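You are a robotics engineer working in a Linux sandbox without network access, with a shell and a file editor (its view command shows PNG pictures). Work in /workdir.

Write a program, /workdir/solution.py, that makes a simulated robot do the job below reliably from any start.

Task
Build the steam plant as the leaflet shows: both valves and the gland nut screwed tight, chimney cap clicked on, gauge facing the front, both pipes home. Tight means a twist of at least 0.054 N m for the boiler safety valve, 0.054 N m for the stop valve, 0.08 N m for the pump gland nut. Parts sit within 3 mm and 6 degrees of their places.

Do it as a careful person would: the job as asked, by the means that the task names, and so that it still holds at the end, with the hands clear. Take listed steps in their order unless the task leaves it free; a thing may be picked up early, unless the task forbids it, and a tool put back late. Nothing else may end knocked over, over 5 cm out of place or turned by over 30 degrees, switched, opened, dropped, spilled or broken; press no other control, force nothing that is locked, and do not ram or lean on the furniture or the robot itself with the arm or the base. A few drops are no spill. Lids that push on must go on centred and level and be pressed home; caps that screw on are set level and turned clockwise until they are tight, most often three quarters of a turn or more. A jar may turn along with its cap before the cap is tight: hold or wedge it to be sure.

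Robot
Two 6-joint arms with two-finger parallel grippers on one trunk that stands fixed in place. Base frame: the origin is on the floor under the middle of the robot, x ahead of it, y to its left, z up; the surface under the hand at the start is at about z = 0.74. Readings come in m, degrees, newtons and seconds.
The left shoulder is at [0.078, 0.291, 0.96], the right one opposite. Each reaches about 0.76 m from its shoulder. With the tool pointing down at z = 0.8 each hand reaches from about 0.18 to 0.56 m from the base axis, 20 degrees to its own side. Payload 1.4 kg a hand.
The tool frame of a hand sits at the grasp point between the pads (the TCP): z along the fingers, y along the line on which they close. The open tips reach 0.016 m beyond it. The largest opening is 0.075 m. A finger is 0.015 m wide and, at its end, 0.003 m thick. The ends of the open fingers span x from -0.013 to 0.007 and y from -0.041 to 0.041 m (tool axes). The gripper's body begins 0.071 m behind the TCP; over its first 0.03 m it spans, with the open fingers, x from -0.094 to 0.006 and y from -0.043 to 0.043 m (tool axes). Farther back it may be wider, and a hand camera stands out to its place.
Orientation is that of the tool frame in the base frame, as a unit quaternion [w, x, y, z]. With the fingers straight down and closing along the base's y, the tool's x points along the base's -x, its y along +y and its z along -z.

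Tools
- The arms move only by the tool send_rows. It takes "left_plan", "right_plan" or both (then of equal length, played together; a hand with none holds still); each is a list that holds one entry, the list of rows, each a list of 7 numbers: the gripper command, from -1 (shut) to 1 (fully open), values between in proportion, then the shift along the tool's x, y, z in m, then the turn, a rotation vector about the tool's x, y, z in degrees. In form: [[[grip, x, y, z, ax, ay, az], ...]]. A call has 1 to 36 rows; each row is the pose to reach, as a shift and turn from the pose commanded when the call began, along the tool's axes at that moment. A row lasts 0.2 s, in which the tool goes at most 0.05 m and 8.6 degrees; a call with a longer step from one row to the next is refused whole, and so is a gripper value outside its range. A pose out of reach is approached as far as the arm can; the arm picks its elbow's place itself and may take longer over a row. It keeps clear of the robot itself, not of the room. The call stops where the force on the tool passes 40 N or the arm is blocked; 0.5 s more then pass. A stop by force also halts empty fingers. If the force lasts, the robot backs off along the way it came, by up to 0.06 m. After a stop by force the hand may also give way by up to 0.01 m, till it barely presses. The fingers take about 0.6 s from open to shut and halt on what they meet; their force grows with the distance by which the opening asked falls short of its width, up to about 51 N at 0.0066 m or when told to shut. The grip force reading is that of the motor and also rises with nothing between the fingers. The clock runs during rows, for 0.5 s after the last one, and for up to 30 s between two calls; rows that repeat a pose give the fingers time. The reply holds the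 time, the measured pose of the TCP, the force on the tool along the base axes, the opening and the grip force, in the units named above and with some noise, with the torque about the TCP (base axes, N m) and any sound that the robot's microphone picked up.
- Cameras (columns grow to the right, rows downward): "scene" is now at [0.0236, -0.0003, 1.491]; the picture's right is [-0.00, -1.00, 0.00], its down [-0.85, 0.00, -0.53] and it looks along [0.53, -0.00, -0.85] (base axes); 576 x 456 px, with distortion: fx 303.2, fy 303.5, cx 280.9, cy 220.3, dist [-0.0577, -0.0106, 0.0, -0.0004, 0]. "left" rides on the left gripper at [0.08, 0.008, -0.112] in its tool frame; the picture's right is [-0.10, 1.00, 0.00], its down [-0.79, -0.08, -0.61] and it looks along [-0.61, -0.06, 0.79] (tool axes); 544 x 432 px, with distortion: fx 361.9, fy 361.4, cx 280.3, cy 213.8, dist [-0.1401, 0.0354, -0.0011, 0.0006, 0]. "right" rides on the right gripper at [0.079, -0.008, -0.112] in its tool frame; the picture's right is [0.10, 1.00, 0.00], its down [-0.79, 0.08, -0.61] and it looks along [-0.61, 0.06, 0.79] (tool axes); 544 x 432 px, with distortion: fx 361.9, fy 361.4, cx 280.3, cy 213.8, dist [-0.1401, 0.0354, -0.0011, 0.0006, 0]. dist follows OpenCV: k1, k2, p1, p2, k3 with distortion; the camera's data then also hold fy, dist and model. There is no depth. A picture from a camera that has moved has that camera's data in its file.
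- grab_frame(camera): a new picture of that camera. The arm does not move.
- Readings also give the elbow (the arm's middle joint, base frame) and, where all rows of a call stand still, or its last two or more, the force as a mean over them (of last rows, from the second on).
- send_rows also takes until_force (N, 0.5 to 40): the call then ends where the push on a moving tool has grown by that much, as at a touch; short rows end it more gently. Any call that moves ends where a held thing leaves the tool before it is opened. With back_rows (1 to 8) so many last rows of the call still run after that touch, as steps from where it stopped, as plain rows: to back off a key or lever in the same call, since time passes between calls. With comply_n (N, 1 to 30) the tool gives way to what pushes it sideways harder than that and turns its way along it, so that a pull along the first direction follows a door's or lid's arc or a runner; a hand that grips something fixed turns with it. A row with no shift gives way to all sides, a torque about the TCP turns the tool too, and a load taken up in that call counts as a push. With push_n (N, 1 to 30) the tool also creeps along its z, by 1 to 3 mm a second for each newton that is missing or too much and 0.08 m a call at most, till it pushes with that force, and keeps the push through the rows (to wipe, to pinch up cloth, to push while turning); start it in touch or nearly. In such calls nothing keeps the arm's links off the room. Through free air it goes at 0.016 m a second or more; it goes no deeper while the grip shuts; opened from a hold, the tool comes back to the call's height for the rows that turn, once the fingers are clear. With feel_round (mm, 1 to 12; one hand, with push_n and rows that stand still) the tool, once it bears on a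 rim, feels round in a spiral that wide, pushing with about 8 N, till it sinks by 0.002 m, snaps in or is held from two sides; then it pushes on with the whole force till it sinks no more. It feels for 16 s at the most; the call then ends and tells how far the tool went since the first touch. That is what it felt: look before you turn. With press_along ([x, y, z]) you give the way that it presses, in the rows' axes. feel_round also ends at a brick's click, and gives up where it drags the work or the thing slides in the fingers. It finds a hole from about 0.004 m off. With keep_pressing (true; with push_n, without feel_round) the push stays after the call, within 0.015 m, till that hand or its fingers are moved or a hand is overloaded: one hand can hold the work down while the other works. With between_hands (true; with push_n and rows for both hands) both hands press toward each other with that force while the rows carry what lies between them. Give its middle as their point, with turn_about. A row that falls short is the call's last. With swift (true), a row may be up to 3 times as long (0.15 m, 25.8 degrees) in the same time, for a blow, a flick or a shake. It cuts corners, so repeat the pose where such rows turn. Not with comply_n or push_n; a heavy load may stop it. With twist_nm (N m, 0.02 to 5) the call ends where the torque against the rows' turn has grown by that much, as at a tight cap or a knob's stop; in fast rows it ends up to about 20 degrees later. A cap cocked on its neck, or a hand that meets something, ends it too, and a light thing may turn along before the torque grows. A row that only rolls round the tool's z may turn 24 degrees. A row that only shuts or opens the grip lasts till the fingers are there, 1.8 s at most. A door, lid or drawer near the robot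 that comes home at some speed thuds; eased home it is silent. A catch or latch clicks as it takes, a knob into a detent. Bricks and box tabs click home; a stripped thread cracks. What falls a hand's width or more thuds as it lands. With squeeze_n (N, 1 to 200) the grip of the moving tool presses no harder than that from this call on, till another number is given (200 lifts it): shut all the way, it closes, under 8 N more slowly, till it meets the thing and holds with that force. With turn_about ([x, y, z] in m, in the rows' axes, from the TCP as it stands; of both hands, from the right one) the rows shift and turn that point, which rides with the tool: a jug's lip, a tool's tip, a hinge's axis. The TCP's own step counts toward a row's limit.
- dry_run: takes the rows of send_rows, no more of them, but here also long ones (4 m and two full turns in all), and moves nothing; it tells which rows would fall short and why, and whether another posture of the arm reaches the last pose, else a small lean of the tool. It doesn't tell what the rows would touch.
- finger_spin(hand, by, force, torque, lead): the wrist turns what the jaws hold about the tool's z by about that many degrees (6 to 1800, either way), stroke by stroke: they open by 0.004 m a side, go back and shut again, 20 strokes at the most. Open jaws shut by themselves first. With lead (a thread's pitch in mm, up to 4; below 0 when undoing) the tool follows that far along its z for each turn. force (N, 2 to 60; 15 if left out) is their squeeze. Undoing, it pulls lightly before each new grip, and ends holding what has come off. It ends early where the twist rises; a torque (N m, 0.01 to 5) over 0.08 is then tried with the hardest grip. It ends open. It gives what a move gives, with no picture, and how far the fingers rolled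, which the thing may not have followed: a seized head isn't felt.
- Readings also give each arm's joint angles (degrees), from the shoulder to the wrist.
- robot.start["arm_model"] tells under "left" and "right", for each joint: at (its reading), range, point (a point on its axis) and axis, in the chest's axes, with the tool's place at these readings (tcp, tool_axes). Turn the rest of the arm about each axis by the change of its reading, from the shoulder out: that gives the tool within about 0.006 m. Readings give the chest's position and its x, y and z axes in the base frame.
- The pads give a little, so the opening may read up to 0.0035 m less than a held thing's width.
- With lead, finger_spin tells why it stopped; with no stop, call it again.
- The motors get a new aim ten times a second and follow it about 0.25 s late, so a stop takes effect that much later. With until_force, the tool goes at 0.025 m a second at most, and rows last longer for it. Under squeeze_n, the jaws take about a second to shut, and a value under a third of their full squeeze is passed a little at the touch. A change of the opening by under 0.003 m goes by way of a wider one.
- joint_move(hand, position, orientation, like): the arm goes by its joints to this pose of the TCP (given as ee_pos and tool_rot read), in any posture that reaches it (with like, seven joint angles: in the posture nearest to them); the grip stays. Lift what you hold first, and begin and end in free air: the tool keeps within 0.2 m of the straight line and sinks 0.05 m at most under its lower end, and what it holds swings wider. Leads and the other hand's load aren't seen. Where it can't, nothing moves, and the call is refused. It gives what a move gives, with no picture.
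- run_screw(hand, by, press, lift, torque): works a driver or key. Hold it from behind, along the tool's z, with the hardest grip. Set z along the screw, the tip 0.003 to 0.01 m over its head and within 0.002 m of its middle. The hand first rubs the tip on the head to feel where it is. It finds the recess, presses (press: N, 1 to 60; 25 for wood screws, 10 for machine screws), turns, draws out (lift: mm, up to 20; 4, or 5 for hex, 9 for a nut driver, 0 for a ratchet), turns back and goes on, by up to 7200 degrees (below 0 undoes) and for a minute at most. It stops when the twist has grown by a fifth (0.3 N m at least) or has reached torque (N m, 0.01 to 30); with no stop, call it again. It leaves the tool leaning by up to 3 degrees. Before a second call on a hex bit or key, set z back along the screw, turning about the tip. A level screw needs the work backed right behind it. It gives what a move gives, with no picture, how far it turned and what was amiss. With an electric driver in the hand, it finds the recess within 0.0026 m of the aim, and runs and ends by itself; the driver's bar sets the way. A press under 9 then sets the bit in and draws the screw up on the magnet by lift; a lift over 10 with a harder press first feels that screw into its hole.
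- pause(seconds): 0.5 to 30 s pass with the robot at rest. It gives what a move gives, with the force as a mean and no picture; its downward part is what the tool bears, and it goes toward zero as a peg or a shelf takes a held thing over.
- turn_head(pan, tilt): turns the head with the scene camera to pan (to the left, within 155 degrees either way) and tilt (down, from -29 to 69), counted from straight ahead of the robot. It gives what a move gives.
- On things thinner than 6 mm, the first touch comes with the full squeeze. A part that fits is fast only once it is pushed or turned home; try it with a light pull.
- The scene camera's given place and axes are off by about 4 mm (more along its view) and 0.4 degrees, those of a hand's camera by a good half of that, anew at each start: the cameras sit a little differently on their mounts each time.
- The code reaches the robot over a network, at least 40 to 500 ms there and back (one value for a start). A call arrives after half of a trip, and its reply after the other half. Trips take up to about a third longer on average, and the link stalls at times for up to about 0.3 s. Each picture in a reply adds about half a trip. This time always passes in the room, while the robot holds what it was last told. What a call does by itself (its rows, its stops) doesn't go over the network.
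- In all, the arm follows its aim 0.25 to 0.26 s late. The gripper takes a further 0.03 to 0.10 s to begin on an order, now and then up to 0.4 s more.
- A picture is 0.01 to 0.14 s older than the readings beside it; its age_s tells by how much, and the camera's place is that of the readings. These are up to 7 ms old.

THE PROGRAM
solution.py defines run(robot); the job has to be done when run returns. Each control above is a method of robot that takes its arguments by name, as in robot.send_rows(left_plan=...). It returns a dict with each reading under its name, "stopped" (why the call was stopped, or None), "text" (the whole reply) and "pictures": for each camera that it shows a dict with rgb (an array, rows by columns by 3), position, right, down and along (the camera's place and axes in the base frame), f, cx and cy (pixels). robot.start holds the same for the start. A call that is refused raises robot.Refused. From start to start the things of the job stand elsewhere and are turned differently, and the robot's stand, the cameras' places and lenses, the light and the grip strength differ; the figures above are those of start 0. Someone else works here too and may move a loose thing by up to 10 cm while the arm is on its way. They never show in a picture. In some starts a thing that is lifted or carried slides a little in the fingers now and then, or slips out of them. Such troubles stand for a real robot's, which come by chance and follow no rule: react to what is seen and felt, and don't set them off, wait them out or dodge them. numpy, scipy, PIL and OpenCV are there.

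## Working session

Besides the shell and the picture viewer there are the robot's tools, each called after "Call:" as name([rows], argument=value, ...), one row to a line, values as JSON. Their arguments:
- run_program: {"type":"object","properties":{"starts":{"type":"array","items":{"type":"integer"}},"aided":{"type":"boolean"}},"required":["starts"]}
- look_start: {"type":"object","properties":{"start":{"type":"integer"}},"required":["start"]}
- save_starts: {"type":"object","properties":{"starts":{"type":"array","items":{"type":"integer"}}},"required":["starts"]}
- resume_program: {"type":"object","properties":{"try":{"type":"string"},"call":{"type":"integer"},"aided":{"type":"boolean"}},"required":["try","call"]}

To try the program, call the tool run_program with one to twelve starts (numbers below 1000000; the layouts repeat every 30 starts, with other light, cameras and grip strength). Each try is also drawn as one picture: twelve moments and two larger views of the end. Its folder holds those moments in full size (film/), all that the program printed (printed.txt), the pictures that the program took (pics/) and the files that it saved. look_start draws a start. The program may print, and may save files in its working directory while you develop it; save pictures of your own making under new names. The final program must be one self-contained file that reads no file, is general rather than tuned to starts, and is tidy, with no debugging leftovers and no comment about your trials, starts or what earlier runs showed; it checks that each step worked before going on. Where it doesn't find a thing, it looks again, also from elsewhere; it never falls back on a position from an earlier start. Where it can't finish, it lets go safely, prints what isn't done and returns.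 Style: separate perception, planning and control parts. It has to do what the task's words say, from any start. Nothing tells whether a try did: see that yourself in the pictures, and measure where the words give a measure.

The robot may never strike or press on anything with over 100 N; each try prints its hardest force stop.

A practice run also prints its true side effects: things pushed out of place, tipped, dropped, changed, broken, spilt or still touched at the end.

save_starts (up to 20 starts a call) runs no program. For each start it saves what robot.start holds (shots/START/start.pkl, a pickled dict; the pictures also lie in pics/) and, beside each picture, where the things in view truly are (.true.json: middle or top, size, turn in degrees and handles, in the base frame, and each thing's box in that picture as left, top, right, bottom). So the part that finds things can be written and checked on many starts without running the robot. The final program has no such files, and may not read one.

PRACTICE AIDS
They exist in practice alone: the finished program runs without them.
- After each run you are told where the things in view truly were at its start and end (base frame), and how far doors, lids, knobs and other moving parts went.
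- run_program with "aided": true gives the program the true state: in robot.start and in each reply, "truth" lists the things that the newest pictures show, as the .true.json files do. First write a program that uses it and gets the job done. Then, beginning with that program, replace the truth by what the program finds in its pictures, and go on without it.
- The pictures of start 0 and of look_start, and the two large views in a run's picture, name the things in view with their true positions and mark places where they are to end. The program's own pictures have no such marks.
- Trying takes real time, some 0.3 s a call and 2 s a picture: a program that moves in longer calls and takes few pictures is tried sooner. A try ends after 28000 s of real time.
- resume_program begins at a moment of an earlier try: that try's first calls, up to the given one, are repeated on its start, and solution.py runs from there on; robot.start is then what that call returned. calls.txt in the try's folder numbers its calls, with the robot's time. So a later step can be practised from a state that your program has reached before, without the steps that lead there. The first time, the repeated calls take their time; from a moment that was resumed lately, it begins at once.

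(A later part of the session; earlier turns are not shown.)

```bash
cd /workdir; cat src/42_pilot.py
```

```text
# =============================================================================
# Control: moving about and looking
# =============================================================================

# Poses of the left tool (x, y, z, heading, pitch); the right one mirrors them.
PARK = (0.22, 0.5, 1.02, 50, 10)
SURVEY = [(0.25, 0.36, 0.98, 15, -5), (0.24, 0.12, 0.97, -45, -5), (0.30, 0.20, 1.0, -20, 12),
          (0.44, 0.14, 0.98, -30, 22), (0.40, 0.17, 0.97, 50, 12), (0.46, 0.38, 1.0, 10, 22),
          (0.37, 0.50, 0.97, -65, 10)]
SURVEY_CHANGES = [(0, 0, 0, 0, 0), (0, 0.04, 0.02, -10, 6), (0.01, -0.04, 0, 10, 8)]
WORK_AREA = (0.2, -0.62), (0.86, 0.7)
SEARCH_ORDER = ("boiler", "firebox", "tank", "pump", "wide pipe", "narrow pipe", "lid", "chimney", "ram",
                "gauge", "burner", "strainer", "cap", "gland nut", "stop valve", "safety valve")
LEAST_SIGHT, FAIR_SIGHT, COLOUR_CREDIT = 0.42, 0.66, 0.15
WIDE_WAYS, NARROW_WAYS = ((1, 0), (0.55, 0), (1, 60)), ((0.55, 200), (0.28, 400))
HOLD_SHIFT, HOLD_TURN = np.array([1.5, 0.8, 1.5]) * MM, np.array([1.5, 3, 2]) * DEG
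SEAT_SHIFT, SEAT_TURN = 2.3 * MM, 4 * DEG


def posture(hand, spot):
    x, y, z, yaw, pitch = spot
    sign = 1 if hand.side == "left" else -1
    return hand.model.solve(pose(tool_rotation(sign * yaw * DEG, pitch * DEG), (x, sign * y, z)))


def is_same(one, other):
    return one.name == other.name and np.linalg.norm(one.middle - other.middle) < 15 * MM


def mishaps(kind):
    """How a part may stand beside its seat: tilted, up on its pins, or swung about one of them."""
    sides = [sign * axis for axis in (X_AXIS, Y_AXIS) for sign in (1, -1)]
    places = [shift(z=3 * MM) @ turn(side, 8 * DEG) for side in sides]
    places += [shift(*(6 * MM * side + min(kind.entry, 8) * MM * UP)) for side in sides]
    if kind.symmetry != ROUND:
        places += [turn(UP, yaw * DEG, share * kind.shape.high[1] * Y_AXIS)
                   for yaw in (10, -10, 20, -20, 30, -30) for share in (0, 0.85, -0.85)]
    return places


class Pilot:
    """Takes the arms from place to place, clear of the scene and of each other."""

    def __init__(self, rig, scene):
        self.rig, self.scene = rig, scene

    def carried(self, hand):
        return [body for body in self.scene.parts.values() if hand.frame in body.chain()]

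    def space(self):
        return Space(self.scene, [body for hand in self.rig.hands for body in self.carried(hand)])

    def cloud(self, hand, opening):
        """Points on the gripper, at its widest, and on its load, in the tool frame."""
        return np.vstack([gripper_cloud(hand.model, max(hand.opening, opening or 0))] + [
            carry(inverse(hand.pose) @ body.world, thinned(body.shape.skin, 5 * MM)) for body in self.carried(hand)])

    def drive(self, hand, path, pace, opening, space):
        """Travels a path. The jaws move on the way, unless they would sweep near something."""
        is_late = opening is not None and abs(opening - hand.opening) > 2 * MM and space.measure(
            hand.model.tool(path[:len(path) // 2 + 1:2]), swept_fingers(hand.opening, opening))[0].min() < 5 * MM
        hand.travel(path, pace, None if is_late else opening)
        if is_late:
            hand.grip(opening)

    def try_go(self, hand, goal, opening=None, ways=WIDE_WAYS):
        other, space = self.rig.other(hand), self.space()
        if arm_gap(hand.model, goal, other.model, other.angles) < ARM_GAP / 2:
            return False
        for berth, detours in ways:
            path = plan_path(space, hand.model, hand.angles, goal, self.cloud(hand, opening),
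                             other.model, other.angles, LOADED_CRUISE if hand.load else CRUISE, berth, detours)
            if path is not None:
                with contextlib.suppress(Blocked):
                    self.drive(hand, path, np.sqrt(berth) * (0.7 if hand.load else 1.0), opening, space)
                    return True
                break
        return False

    def go(self, hand, goal, opening=None):
        """Gets to a posture, if need be by a narrow way. Returns whether the other arm had to be parked."""
        if self.try_go(hand, goal, opening):
            return False
        other = self.rig.other(hand)
        self.try_go(other, posture(other, PARK))
        if not self.try_go(hand, goal, opening, WIDE_WAYS + NARROW_WAYS):
            raise Trouble(f"no clear path for the {hand.side} arm")
        return True

    def make_room(self, hand, tools):
        """Parks the other arm if it is near any of the poses that a hand is about to take."""
        other = self.rig.other(hand)
        if arm_gap(hand.model, hand.model.solve(tools), other.model, other.angles).min() < 1.5 * ARM_GAP:
            self.park(other)

    def park(self, hand):
        self.go(hand, posture(hand, PARK))

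    def post(self, hand, marks, hiding, other_path=(), eyes=(), slope=30 * DEG, along=None):
        """Brings a hand to where its camera shows the marks. Returns whether it got there."""
        other = self.rig.other(hand)
        goal = plan_view(self.space(), hand, marks, hiding, other.model, [other.angles, *other_path], eyes, slope, along)
        return goal is not None and self.try_go(hand, goal, WIDEST)


class Watcher:
    """Takes the pictures that keep the scene true."""

    def __init__(self, pilot):
        self.pilot, self.rig, self.scene = pilot, pilot.rig, pilot.scene
        self.doubted, self.sights, self.surveys = [], {}, 0

    def look(self, hand, loose=None):
        view = hand.look()
        if self.scene.register(view) or loose and self.scene.register(view, loose):
            hand.anchor(view)
        return view

    def survey(self):
        """Pictures of the whole table, from both hands and the head; each time from a little elsewhere."""
        views, change = [], np.array(SURVEY_CHANGES[self.surveys % len(SURVEY_CHANGES)])
        self.surveys += 1
        for hand in self.rig.hands:
            for spot in SURVEY:
                goal = posture(hand, spot + change)
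                if hand.model.leeway(goal) > 0 and self.pilot.try_go(hand, goal, 0):
                    views.append(self.look(hand))
            self.pilot.park(hand)
        for pan in (20, -20):
            views.append(self.rig.overview(pan, 50))
            self.scene.register(views[-1])
        return views

    def find_parts(self, names, views, area=WORK_AREA):
        for name in names:
            self.scene.parts.pop(name, None)
        finder = Finder(self.scene, views, *area)
        phantoms = [one for one, other in itertools.combinations(self.doubted, 2)
                    if one.name in names and is_same(one, other)]
        for body in [*self.scene.parts.values(), *phantoms]:
            finder.exclude(body)
        for name in sorted(names, key=SEARCH_ORDER.index):
            body = finder.find(KINDS[name])
            if body:
                self.scene.note(body)
                self.sights[name] = list(views)
                finder.exclude(body)

    def take_stock(self):
        """Surveys the table, and searches for the loose parts that are not surely where they were."""
        views, parts = self.survey(), self.scene.parts
        loose = [body for body in parts.values() if body.parent is None and not self.scene.near_seat(body)]
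        judge = loose and Judge(self.scene, views)
        rated = by_quality(judge.best_of(KINDS[body.name], [body.local]) for body in loose)
        for body in rated:
            self.scene.note(body)
            self.sights[body.name] = views
        unsure = {body.name: body for body in rated if body.quality < SURE_QUALITY}
        self.find_parts([name for name in KINDS if name in unsure or name not in parts], views)
        for name, body in unsure.items():
            self.scene.note(by_quality([body, parts.get(name)])[0])

    def refit(self, body, views):
        """Fits a part that stands on the plant to pictures, and rates it."""
        body.loosen_about(body.local[:3, 3], information(2.5 * MM, 4 * DEG))
        outlines, _ = fit([(view, body) for view in views], [body],
                          [other for other in self.scene.bodies() if other.name != body.name])
        body.quality = edge_support(outlines.values())
        return body

    def refind(self, body, views):
        """A copy of a resting part, fitted to pictures."""
        if not self.scene.near_seat(body):
            return Judge(self.scene, views).follow(body)
        return self.refit(Body(body.name, body.shape, body.local), views)

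    def sight(self, hand, body):
        """Refits a resting part to a new picture, and to earlier ones if they agree. A poor fit is doubted once."""
        view = self.look(hand, body)
        earlier = [other for other in self.sights.pop(body.name, []) if other.is_placed and view.is_placed]
        earlier = earlier and best_views(earlier, body, neighbours(body, self.scene.bodies()), 2)
        found = self.refind(body, [view, *earlier])
        if earlier and found.quality < SURE_QUALITY:
            alone = self.refind(body, [view])
            if alone.quality > found.quality + 0.12:
                found, earlier = alone, []
        body.local, body.quality = found.local, found.quality
        is_new = not self.scene.near_seat(body) and not any(is_same(body, other) for other in self.doubted)
        if body.quality < (FAIR_SIGHT if is_new else LEAST_SIGHT):
            self.doubted.append(copy.copy(body))
            raise Lost(f"the {body.name} is not where it was")
        self.sights[body.name] = [view, *earlier]

    def find_in_hand(self, body, views, slack):
        """Fits a held part to pictures; unless it looks right, tries how it may have slid, swung or spun."""
        expected, down = body.local, -views[0].tool.world[2, :3] * [1, 0, 1]
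        places = [shift(*(drop * MM * down)) @ turn(Y_AXIS, swing * DEG, (0, 0, 8 * MM)) @ expected
                  for drop in (0, 4, 8, 12, 17) for swing in (0, 12, -12, 25, -25)]
        if KINDS[body.name].symmetry != ROUND:
            places += [expected @ turn(UP, spin * DEG) for spin in (13, -13)]
        trials = []
        for place in places:
            body.local, scale = place, 2 if trials else slack
            body.loosen_about(np.zeros(3), information(scale * HOLD_SHIFT, scale * HOLD_TURN))
            outlines, _ = fit([(view, body) for view in views], [body], self.scene.bodies(), (6, 4, 2, 1))
            support, count = edge_support(outlines.values()), sum(map(len, outlines.values()))
            trials.append(((support - 0.4) * count + (0 if trials else 10 + 0.06 * count / slack),
                           body.local, body.prior, body.info))
            if len(trials) == 1 and support > 0.55 + 0.08 * slack:
                break
        _, body.local, body.prior, body.info = max(trials, key=lambda trial: trial[0])

    def measure(self, hand, observer, base=None, slack=1.0, earlier=()):
        """Fits the hand's load, the hand and the part's base to pictures from the hands."""
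        body, views = hand.load, [*(self.look(eye) for eye in (hand, observer) if eye), *earlier]
        body.parent = views[0].tool
        self.find_in_hand(body, views, slack)
        free = [body, *views]
        if base in self.scene.seated:
            free.append(base.loosen(information(0.5 * MM, 0.5 * DEG), KINDS[base.name].seat_pose))
        pairs = [(view, body) for view in views] + [p for view in views for p in self.scene.landmarks(view)]
        outlines, _ = fit(pairs, free, self.scene.bodies(), (1.5, 1, 0.7))
        hand.anchor(views[0])
        body.parent = hand.frame
        body.quality = edge_support(outlines[view, body] for view in views)
        return views

    def shows_seated(self, kind, views):
        """Whether pictures show a part on its seat. It is left at the pose that they show."""
        body = self.scene.parts[kind.name]
        seat = self.scene.seat_like(kind, body.world)

        def better(best, places, by):
            rival = by_quality(self.refit(Body(kind.name, kind.shape, place), views) for place in places)[0]
            return rival if best is None or rival.quality > best.quality + by else best

        best = better(better(None, [seat], 0), [body.world], 0.03)
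        if best.quality < LEAST_QUALITY and not kind.well:
            best = better(best, [seat @ mishap for mishap in mishaps(kind)], 0.12)
            best = better(best, [best.local], 0.02)
        self.scene.detach(body)
        body.local, body.quality = best.local, best.quality
        miss = twist_between(self.scene.seat_like(kind, body.world), body.world)
        return (body.quality > LEAST_SIGHT and np.linalg.norm(miss[:3]) < SEAT_SHIFT
                and np.linalg.norm(miss[3:]) < SEAT_TURN)

    def close_ups(self, kind):
        """Pictures of a part's seat from two sides."""
        marks = carry(self.scene.seat_of(kind), thinned(kind.shape.skin, 8 * MM))
        marks = marks[marks[:, 2] > marks[:, 2].max() - 15 * MM] if kind.well else marks
        hiding, views = self.scene.bodies([self.scene.parts.get(kind.name)]), []
        for hand in [hand for hand in self.rig.hands * 2 if not hand.load]:
            if len(views) < 2 and self.pilot.post(hand, marks, hiding + self.rig.other(hand).bodies(),
                                                  eyes=[view.world[:3, 3] for view in views],
                                                  slope=(70 if kind.well else 35) * DEG):
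                views.append(self.look(hand))
        return views

    def confirm(self, kind, views):
        """Notes a part as seated if these pictures, or else close-ups, show it so."""
        if self.shows_seated(kind, views) or self.shows_seated(kind, views + self.close_ups(kind)):
            self.scene.attach(kind)
        return self.scene.is_seated(kind)

    def review(self, skipped=()):
        """Checks that the parts which can be seen are still on their seats."""
        self.rig.has_knocked = False
        kinds = [kind for kind in KINDS.values() if self.scene.is_seated(kind)]
        views = [view for kind in kinds if kind.name in ("boiler", "pump") for view in self.close_ups(kind)]
        for kind in kinds:
            if kind.name not in (*ENCLOSED, *skipped) and self.scene.board in self.scene.base_of(kind).chain():
                self.confirm(kind, views)

    def look_around(self, spot):
        """Pictures of the table around a spot, from both hands and the head."""
        around = np.arange(12) * np.pi / 6
        marks = np.c_[spot[:2] + 0.1 * np.c_[np.cos(around), np.sin(around)], np.full(12, BOARD_TOP + 0.02)]
        views = []
        for hand in sorted(self.rig.hands, key=lambda hand: -hand.model.base[1, 3] * spot[1])[::-1]:
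            for slope in 75 * DEG, 45 * DEG:
                eyes = [view.world[:3, 3] for view in views]
                if self.pilot.post(hand, marks, self.scene.seated, eyes=eyes, slope=slope):
                    views.append(self.look(hand))
            self.pilot.park(hand)
        views.append(self.rig.overview(heading(spot) / DEG, 50))
        self.scene.register(views[-1])
        return views

    def find_again(self, kind):
        """Looks for a part around where it last was, then on its seat, then all over the table."""
        name, parts = kind.name, self.scene.parts
        last, views, found, is_home = parts.get(name), [], [], False

        def search(area):
            self.find_parts([name], views, area)
            return by_quality(found + [parts.pop(name, None)])

        if last:
            views = self.look_around(last.middle)
            found = search((last.middle[:2] - 0.16, last.middle[:2] + 0.16))
        if last and self.scene.near_seat(last) and not (found and found[0].quality > 0.8):
            parts[name] = last
            is_home = self.shows_seated(kind, self.close_ups(kind))
            if is_home or last.quality > LEAST_QUALITY:
                last.quality += COLOUR_CREDIT
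                found = by_quality(found + [last])
        if not found or found[0].quality < SURE_QUALITY:
            if found:
                parts[name] = found[0]
            views += self.survey()
            found = search(WORK_AREA)
        if not found:
            self.doubted = []
            raise Lost(f"the {name} is nowhere to be seen")
        self.scene.note(found[0])
        if found[0] is last and is_home and self.scene.is_fast(kind):
            self.scene.attach(kind)
```

```bash
cd /workdir; cat src/40_hand.py src/16_kinds.py
```

```text
# =============================================================================
# Control: one arm
# =============================================================================

ROW_SHIFT, ROW_TURN, MOST_ROWS = 45 * MM, 8 * DEG, 36
STIFFNESS = np.array([80.0, 80, 80, 10, 10, 10])
FRICTION = np.array([0.17, 0.45, 0.3, 0.23, 0.23, 0.23]) * DEG
NIMBLENESS = np.array([0.1, 0.01, 0.5, 1, 1, 0])
THINNEST = 3.4 * MM
POSE_SCATTER = np.diag(np.r_[np.full(3, 0.6 * MM), np.full(3, 0.15 * DEG)] ** 2)


class Trouble(Exception):
    """A step did not go as planned."""


class Blocked(Trouble):
    """An arm did not get where it was sent."""


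class Lost(Trouble):
    """A part is not where it was thought to be."""


class Dropped(Lost):
    """A part has fallen from the jaws."""


class Unseen(Trouble):
    """The pictures do not show how a part lies in the jaws."""


def differ(one, other, distance, angle):
    twist = twist_between(one, other)
    return np.linalg.norm(twist[:3]) > distance or np.linalg.norm(twist[3:]) > angle


def straight(start, goal, step=5 * MM):
    """Poses along a straight line, without the first."""
    twist = twist_between(start, goal)
    count = int(max(np.linalg.norm(twist[:3]) / step, np.linalg.norm(twist[3:]) / (4 * DEG))) + 1
    return np.array([start @ twist_to_pose(twist * (i + 1) / count) for i in range(count)])


class Hand:
    """Moves one arm and keeps track of its aim, its true pose and its load."""

    def __init__(self, rig, side):
        self.rig, self.side = rig, side
        self.model = ArmModel(side, rig.robot.start)
        self.optics = rig.robot.start["pictures"][side]
        self.frame = Frame(np.eye(4))
        self.correction = np.eye(4)
        self.load, self.load_width = None, 0.0
        self.asked, self.astray = WIDEST, False
        self.read(rig.robot.start)
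        self.aim, self.lead, self.lead_samples = self.angles, np.zeros(6), 0

    def read(self, reply):
        self.angles, self.readings = self.model.read_angles(reply), reply[self.side + "_joint angles"]
        self.opening, self.twist = reply[self.side + "_finger_gap"], reply[self.side + "_torque"][2]
        self.frame.local = self.correction @ self.model.tool(self.angles)

    @property
    def pose(self):
        return self.frame.local

    def solve(self, poses):
        return self.model.solve(inverse(self.correction) @ poses)

    def anchor(self, view):
        """Takes the tool's pose from a picture that its camera has just taken."""
        self.frame.local = view.tool.world
        self.correction = self.pose @ inverse(self.model.tool(self.angles))

    def bodies(self):
        return arm_bodies(self.model, self.angles, self.opening)

    def send(self, aims, opening=None, **options):
        """Plays motor angles as rows, with further rows between those that lie too far apart."""
        self.asked = self.asked if opening is None else float(np.clip(opening, 0, WIDEST))
        aims = np.vstack([self.aim, aims])
        counts = np.int32(self.row_shares(aims) / 1.05) + 1
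        aims = np.vstack([np.linspace(a, b, count + 1)[1:] for a, b, count in zip(aims, aims[1:], counts)])
        for first in range(0, len(aims), MOST_ROWS):
            batch = aims[first:first + MOST_ROWS]
            origin = forward(self.model.base, self.aim)[0]
            rows = [[2 * self.asked / WIDEST - 1,
                     *(twist_between(origin, tool) / [1, 1, 1, DEG, DEG, DEG]).tolist()]
                    for tool in forward(self.model.base, batch)[0]]
            reply = self.rig.call("send_rows", **{self.side + "_plan": [rows]}, **options)
            self.aim = batch[-1]
            stop = reply["stopped"] or "leant on" in reply["text"] and "it leant on something"
            self.rig.has_knocked |= bool(stop)
            if stop or "out of reach" in reply["text"]:
                self.reset_aim()
            self.check_hold("left the tool" in reply["text"])
            if stop or abs(self.aim - batch[-1]).max() > 3 * DEG:
                raise Blocked(f"the {self.side} arm fell short: {stop or 'out of reach'}")

    def check_hold(self, has_left=False):
        if self.is_laden and (has_left or self.is_empty):
            body, self.load, self.lead = self.load, None, np.zeros(6)
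            body.local, body.parent = body.world, None
            raise Dropped(f"the {body.name} has left the jaws")

    def lags(self, distance, angle):
        return differ(*self.model.tool(np.array([self.aim - self.lead, self.angles])), distance, angle)

    def reset_aim(self):
        """Aims the arm at where it is: rows count from the last aim, which a stop leaves unknown."""
        self.aim, self.astray = self.angles, True
        tool = forward(self.model.base, self.aim)[0]
        with contextlib.suppress(Trouble):
            self.rig.call("joint_move", hand=self.side, position=tool[:3, 3].tolist(), like=self.readings,
                          orientation=np.roll(Rotation.from_matrix(tool[:3, :3]).as_quat(), 1).tolist())
            self.astray = False

    def row_shares(self, path):
        """What share of the longest row each step of a path takes."""
        tools = forward(self.model.base, path)[0]
        shifts = np.linalg.norm(np.diff(tools[:, :3, 3], axis=0), axis=1)
        turns = np.arccos(np.clip(((tools[1:, :3, :3] * tools[:-1, :3, :3]).sum((1, 2)) - 1) / 2, -1, 1))
        return np.maximum(shifts / ROW_SHIFT, turns / ROW_TURN)

    def paced(self, path, pace):
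        """Rows along a path of motor angles, eased in and out, at a share of the top speed."""
        fine = fine_path(np.vstack([self.aim, path]), 2 * DEG)
        cost = np.r_[0, np.cumsum(self.row_shares(fine) + 1e-9)] / pace
        speeds = np.ones(int(cost[-1] + 2))
        speeds[[0, -1]] = 0.5
        marks = np.cumsum(speeds) * cost[-1] / speeds.sum()
        return np.transpose([np.interp(marks, cost, joint) for joint in fine.T])

    def follow(self, path, pace, opening=None):
        """Goes along motor angles through free air, aiming ahead by what load and friction hold back."""
        path = np.vstack([self.angles, path])
        drag = FRICTION * np.tanh((path[-1] - path[max(len(path) - 5, 0)]) / (0.3 * DEG))
        aims = np.clip(path[1:] + self.lead + drag, self.model.low - [0, 0, 6 * DEG, 0, 0, 0], self.model.high - DEG)
        self.send(self.paced(aims, pace), opening)
        if not self.is_laden and self.lags(5.5 * MM, 2 * DEG):
            self.send([self.aim] * 2)
        if self.lags(*np.array([7 * MM, 3 * DEG]) * (5 if self.load else 1)):
            self.reset_aim()
        elif self.is_laden:
            self.lead_samples = min(self.lead_samples + 1, 4)
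            self.lead = self.lead + (self.aim - self.angles - drag - self.lead) / self.lead_samples

    def travel(self, path, pace=1.0, opening=None):
        if self.astray:
            self.reset_aim()
        self.correction, self.lead_samples = np.eye(4), 0
        self.follow(path, pace, opening)

    def reaches(self, goal):
        return self.model.leeway(self.solve(goal)) > -DEG

    def head_for(self, goal, pace=0.4):
        """Goes straight toward a pose, as far as the arm can."""
        path = self.solve(straight(self.pose, goal))
        leeways = self.model.leeway(path)
        self.follow(path[np.cumsum(leeways < min(leeways[0], 0) - 6 * DEG) == 0], pace)

    def move(self, goal, pace=0.4):
        if not self.reaches(goal):
            raise Trouble(f"the {self.side} arm does not reach")
        self.head_for(goal, pace)

    def settle(self, goal, within, point=(0, 0, 0), tries=4):
        """Nudges the joints of least friction till a point that rides with the tool is near its goal.

        Returns how far off it stays."""
        gain, last = 1.0, np.zeros(3)
        for attempt in range(tries + 1):
            miss = carry(goal, point) - carry(self.pose, point)
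            if np.linalg.norm(miss * [1, 1, 0.7]) < within or attempt == tries:
                return np.linalg.norm(miss)
            gain, last = gain * (0.7 if miss @ last < 0 else 1), miss
            levers = self.levers(point)
            step = NIMBLENESS * (levers @ np.linalg.solve(levers.T * NIMBLENESS @ levers + 1e-4 * np.eye(3), miss))
            strain = (self.aim - self.angles - self.lead).clip(-FRICTION, FRICTION)
            slack = (np.sign(step) * FRICTION - strain) * np.tanh(abs(step) / (0.1 * DEG))
            self.send([self.aim + gain * (step.clip(-1.5 * DEG, 1.5 * DEG) + 0.8 * slack)] * 2)

    def bear(self, poses, forces, point, in_line=0.0):
        """Goes through poses, one a row, with a point of the tool bearing down.

        The share in_line of the force comes from aiming straight lower, so that a part sinks without drift."""
        levers = self.levers(point) @ -UP
        give = levers @ (levers / STIFFNESS)
        lowered = np.array([shift(z=-in_line * give * force) @ tool for tool, force in zip(poses, forces)])
        self.send(self.solve(lowered) + self.lead + (1 - in_line) * np.outer(forces, levers / STIFFNESS))

    def relax(self):
        """Takes all force off the tool."""
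        self.lead, self.lead_samples = np.zeros(6), 0
        self.send(self.paced([self.angles], 0.5))

    def grip(self, opening, squeeze=200):
        self.send([self.aim], opening, squeeze_n=squeeze)

    @property
    def is_empty(self):
        return self.opening < THINNEST

    @property
    def is_laden(self):
        return self.load is not None and self.asked == 0

    def holds(self, width):
        return not self.is_empty and -5 * MM < self.opening - width < 2.5 * MM

    def levers(self, point):
        """How a point that rides with the tool moves as each joint turns."""
        tool, places, axes = forward(self.model.base, self.angles)
        return cross(axes, carry(tool, point) - places[:-1])

    def look(self):
        """A picture from the hand's camera, placed by the readings."""
        picture = self.rig.call("grab_frame", camera=self.side)["pictures"][self.side]
        return self.view_of(picture)

    def view_of(self, picture):
        place, jacobian, spread = self.model.expect(lambda error: self.model.camera(self.angles, error))
        view = View(picture, place).loosen(np.linalg.inv(spread + POSE_SCATTER))
        view.learn = lambda *outcome: self.model.learn(jacobian, *outcome)
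        view.tool = Frame(inverse(self.model.camera_mount()), view)
        view.screens = gripper_bodies(view.tool, self.opening) + self.rig.other(self).bodies()
        return view

    def find_mount(self):
        """Measures how the camera sits on the gripper, from the outline of the open fingers."""
        tool = Frame(np.eye(4))
        mount, jacobian, before = self.model.expect(self.model.camera_mount)
        view = View(self.optics, mount, tool).loosen(np.linalg.inv(before))
        bodies = gripper_bodies(tool, self.opening)
        pairs = [(view, body) for body in bodies if body.name == "finger"]
        _, (after,) = fit(pairs, [view], bodies, (8, 5, 3, 2, 1, 0.7))
        self.model.learn(jacobian, before, twist_between(mount, view.local), after)


class Rig:
    """The link to the robot."""

    def __init__(self, robot):
        self.robot = robot
        self.hands = [Hand(self, side) for side in ("left", "right")]
        self.clicks, self.has_knocked = 0, False

    def other(self, hand):
        return self.hands[hand is self.hands[0]]

    def call(self, name, **arguments):
        try:
            reply = getattr(self.robot, name)(**arguments)
        except self.robot.Refused as refusal:
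            raise Trouble(f"{name} was refused: {refusal}") from refusal
        if "left_ee_pos" in reply:
            self.clicks += any(sound in reply["text"].partition("heard:")[2] for sound in ("snap", "click"))
            for hand in self.hands:
                hand.read(reply)
        return reply

    def overview(self, pan, tilt):
        """A picture from the head camera."""
        self.call("turn_head", pan=pan, tilt=tilt)
        picture = self.call("grab_frame", camera="scene")["pictures"]["scene"]
        view = View(picture, camera_pose(picture)).loosen(information(5 * MM, 0.5 * DEG))
        view.screens = [body for hand in self.hands for body in hand.bodies()]
        return view

# =============================================================================
# The plant: its parts, where they sit and where they may be gripped
# =============================================================================

ROUND = 0


@dataclass
class Grip:
    """A section that the jaws may close on, across its axis (mm, degrees).

    Its middle lies at front along the tool's x and at depth along its z. A spin of 0 closes
    along the part's y, one of 90 along its x; without spins, any will do."""
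    at: tuple
    width: float
    depth: float
    spins: tuple = None
    axis: tuple = (0, 0, 1)
    cost: float = 0.0
    front: float = -2.0


@dataclass
class Kind:
    """A part: it sits on its base at seat, and is engaged over the last entry mm of its way down.

    It is pressed home with so many newtons, or screwed down by thread mm to a twist in N m. In a
    well that many mm deep the jaws let go shy mm above the seat, and open by only play mm."""
    name: str
    shape: Shape
    symmetry: int
    base: str
    seat: tuple
    entry: float
    grips: list
    stands: bool = True
    press: float = 5.0
    clicks: bool = False
    thread: float = 0.0
    twist: float = 0.0
    well: float = 0.0
    shy: float = 0.0
    play: float = 6.0

    @property
    def seat_pose(self):
        return pose(at=np.array(self.seat) * MM)

    @property
    def rim(self):
        """The height over the seat from which the part is free to move aside."""
        return max(self.entry, self.well) * MM

    @property
    def is_fastener(self):
        return self.clicks or self.thread > 0

    @property
    def twins(self):
        """The turns about its own axis that leave the part looking the same."""
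        count = self.symmetry or 1
        return [turn(UP, 2 * np.pi * i / count) for i in range(count)]


ACROSS_X, ACROSS_Y = (90, 270), (0, 180)


def pipe_grips(half_span, top):
    """On the bar; and for a lying pipe across both legs or both unions, or on one of them."""
    grips = [Grip((0, 0, top - 2.9), 5.8, depth, axis=(1, 0, 0), cost=cost) for depth, cost in ((6, 0), (14, 3))]
    for height, width, front in (top - 20, 5.8, -2), (top - 16, 5.8, 2), (13, 11, -2), (13, 11, 2):
        grips.append(Grip((0, 0, height), 2 * half_span + width, 6, ACROSS_X, cost=0.5, front=front))
        grips += [Grip((x, 0, height), width, 10, ACROSS_X, cost=3.0, front=front) for x in (half_span, -half_span)]
    return grips


KINDS = {kind.name: kind for kind in [
    Kind("burner", burner_shape(), ROUND, "bedplate", (-95.2, 0, 8), 7,
         [Grip((0, 0, 12.5), 33.8, 10), Grip((0, 0, 4.5), 33.8, 10, cost=2.0)]),
    Kind("firebox", firebox_shape(), 2, "bedplate", (-95.2, 0, 8), 7,
         [Grip((0, 0, 30), 56.4, 3)]),
    Kind("boiler", boiler_shape(), 1, "firebox", (0, 0, 45.1), 6.9,
         [Grip((0, 0, 68), 56.2, 2), Grip((0, 0, 46), 56.2, 2)]),
    Kind("safety valve", safety_valve_shape(), ROUND, "boiler", (-19.4, 0, 90.8), 5.6,
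         [Grip((0, 0, 23), 15.6, 9), Grip((0, 0, 15), 15.6, 10, cost=3.0, front=1)],
         stands=False, thread=3, twist=0.054),
    Kind("stop valve", stop_valve_shape(), ROUND, "boiler", (19.6, 0, 89.9), 7.2,
         [Grip((0, 0, 25.5), 15.6, 9), Grip((0, 0, 25.5), 15.6, 12, cost=2.0, front=2),
          Grip((0, 0, 6), 13.2, 10, cost=3.0)], thread=3, twist=0.054),
    Kind("gauge", gauge_shape(), 1, "boiler", (0, -36.8, 67.4), 9.7,
         [Grip((0, 0, 39.4), 31, 7, ACROSS_X), Grip((0, 0, 42), 13.5, 7, ACROSS_Y),
          Grip((0, 0, 39.4), 31, 10, axis=(0, 1, 0), cost=1.5), Grip((0, 0, 15), 11.6, 10, cost=2.5)],
         stands=False),
    Kind("chimney", chimney_shape(), ROUND, "boiler", (0, 0, 87.6), 12.2,
         [Grip((0, 0, 56), 18.2, 6), Grip((0, 0, 25), 18.2, 10, cost=3.0)]),
    Kind("cap", cap_shape(), ROUND, "chimney", (0, 0, 66.9), 7.6,
         [Grip((0, 0, 12), 27.8, 10), Grip((0, 0, 3), 21, 12, cost=3.0)], press=12, clicks=True),
    Kind("tank", tank_shape(), 1, "bedplate", (98.3, 0, 8), 7,
         [Grip((0, 0, 42), 49.6, 3), Grip((-7.4, 0, 42), 64.4, 3, ACROSS_X, cost=0.5)]),
    Kind("pump", pump_shape(), 2, "bedplate", (11.1, 0, 8), 7,
         [Grip((0, 0, 48), 53.4, 3, ACROSS_X), Grip((0, 0, 54), 18.8, 5, ACROSS_Y),
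          Grip((20, 0, 52), 13.4, 10, cost=2.5), Grip((-20, 0, 52), 13.4, 10, cost=2.5)]),
    Kind("strainer", strainer_shape(), ROUND, "tank", (0, 0, 4), 12,
         [Grip((0, 0, 37), 18, 11), Grip((0, 0, 37), 18, 12, cost=1.0, front=2), Grip((0, 0, 26), 18, 6)],
         well=54, shy=8, play=1.8),
    Kind("gland nut", nut_shape(), ROUND, "pump", (0, 0, 65.8), 6.6,
         [Grip((0, 0, 12), 23.4, 10)], thread=3, twist=0.08),
    Kind("lid", lid_shape(), ROUND, "tank", (0, 0, 51.3), 6.9,
         [Grip((0, 0, 25), 13.8, 11), Grip((0, 0, 7.9), 50.4, 10, cost=3.0)]),
    Kind("ram", ram_shape(), ROUND, "pump", (0, 0, 30), 51.6,
         [Grip((0, 0, 76), 22.2, 8), Grip((0, 0, 56), 9.6, 10, cost=1.0)], stands=False),
    Kind("wide pipe", wide_pipe_shape(), 2, "bedplate", (-33.1, 0, 61), 8.7,
         pipe_grips(24.1, 59.7), stands=False),
    Kind("narrow pipe", narrow_pipe_shape(), 2, "bedplate", (48.25, 0, 60.5), 9,
         pipe_grips(17, 47.6), stands=False),
]}
ENCLOSED = ("burner", "strainer")
PINNED_BY = {"firebox": "boiler", "boiler": "wide pipe", "pump": "wide pipe", "tank": "narrow pipe", "gland nut": "ram"}


def resting_poses(kind):
    """The ways the part may rest on a level floor at the origin, upright first."""
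    shape = kind.shape
    centre = shape.skin.mean(0)
    hull = ConvexHull(shape.hull - centre)
    normals, heights = hull.equations[:, :3], -hull.equations[:, 3]
    around = np.arange(8) * np.pi / 4
    nudges = unit(np.c_[0.15 * np.cos(around), 0.15 * np.sin(around), np.ones(8)])
    downs = [-UP]
    for down in normals[np.argsort(heights)]:
        if kind.symmetry == ROUND:
            down = np.array([np.hypot(*down[:2]), 0, down[2]])
        if max(carry(twin, down) @ other for other in downs for twin in kind.twins) < 0.93:
            lifts = (hull.points @ basis(down) @ np.vstack([UP, nudges]).T).max(0)
            if lifts[1:].min() > lifts[0] - 0.06 * MM:
                downs.append(down)
    poses = []
    for down in downs:
        rot = align(down, -UP)
        poses.append(pose(rot, np.r_[-(rot @ shape.middle)[:2], -(shape.hull @ rot[2]).min()]))
    return poses


def turned_poses(kind, rest, step):
    """A resting pose at all headings that differ."""
    order = 1 if abs(rest[2, 2]) < 0.99 else kind.symmetry
    headings = np.arange(0, 2 * np.pi / order - 1e-6, step) if order else [0]
    return [turn(UP, angle) @ rest for angle in headings]
```

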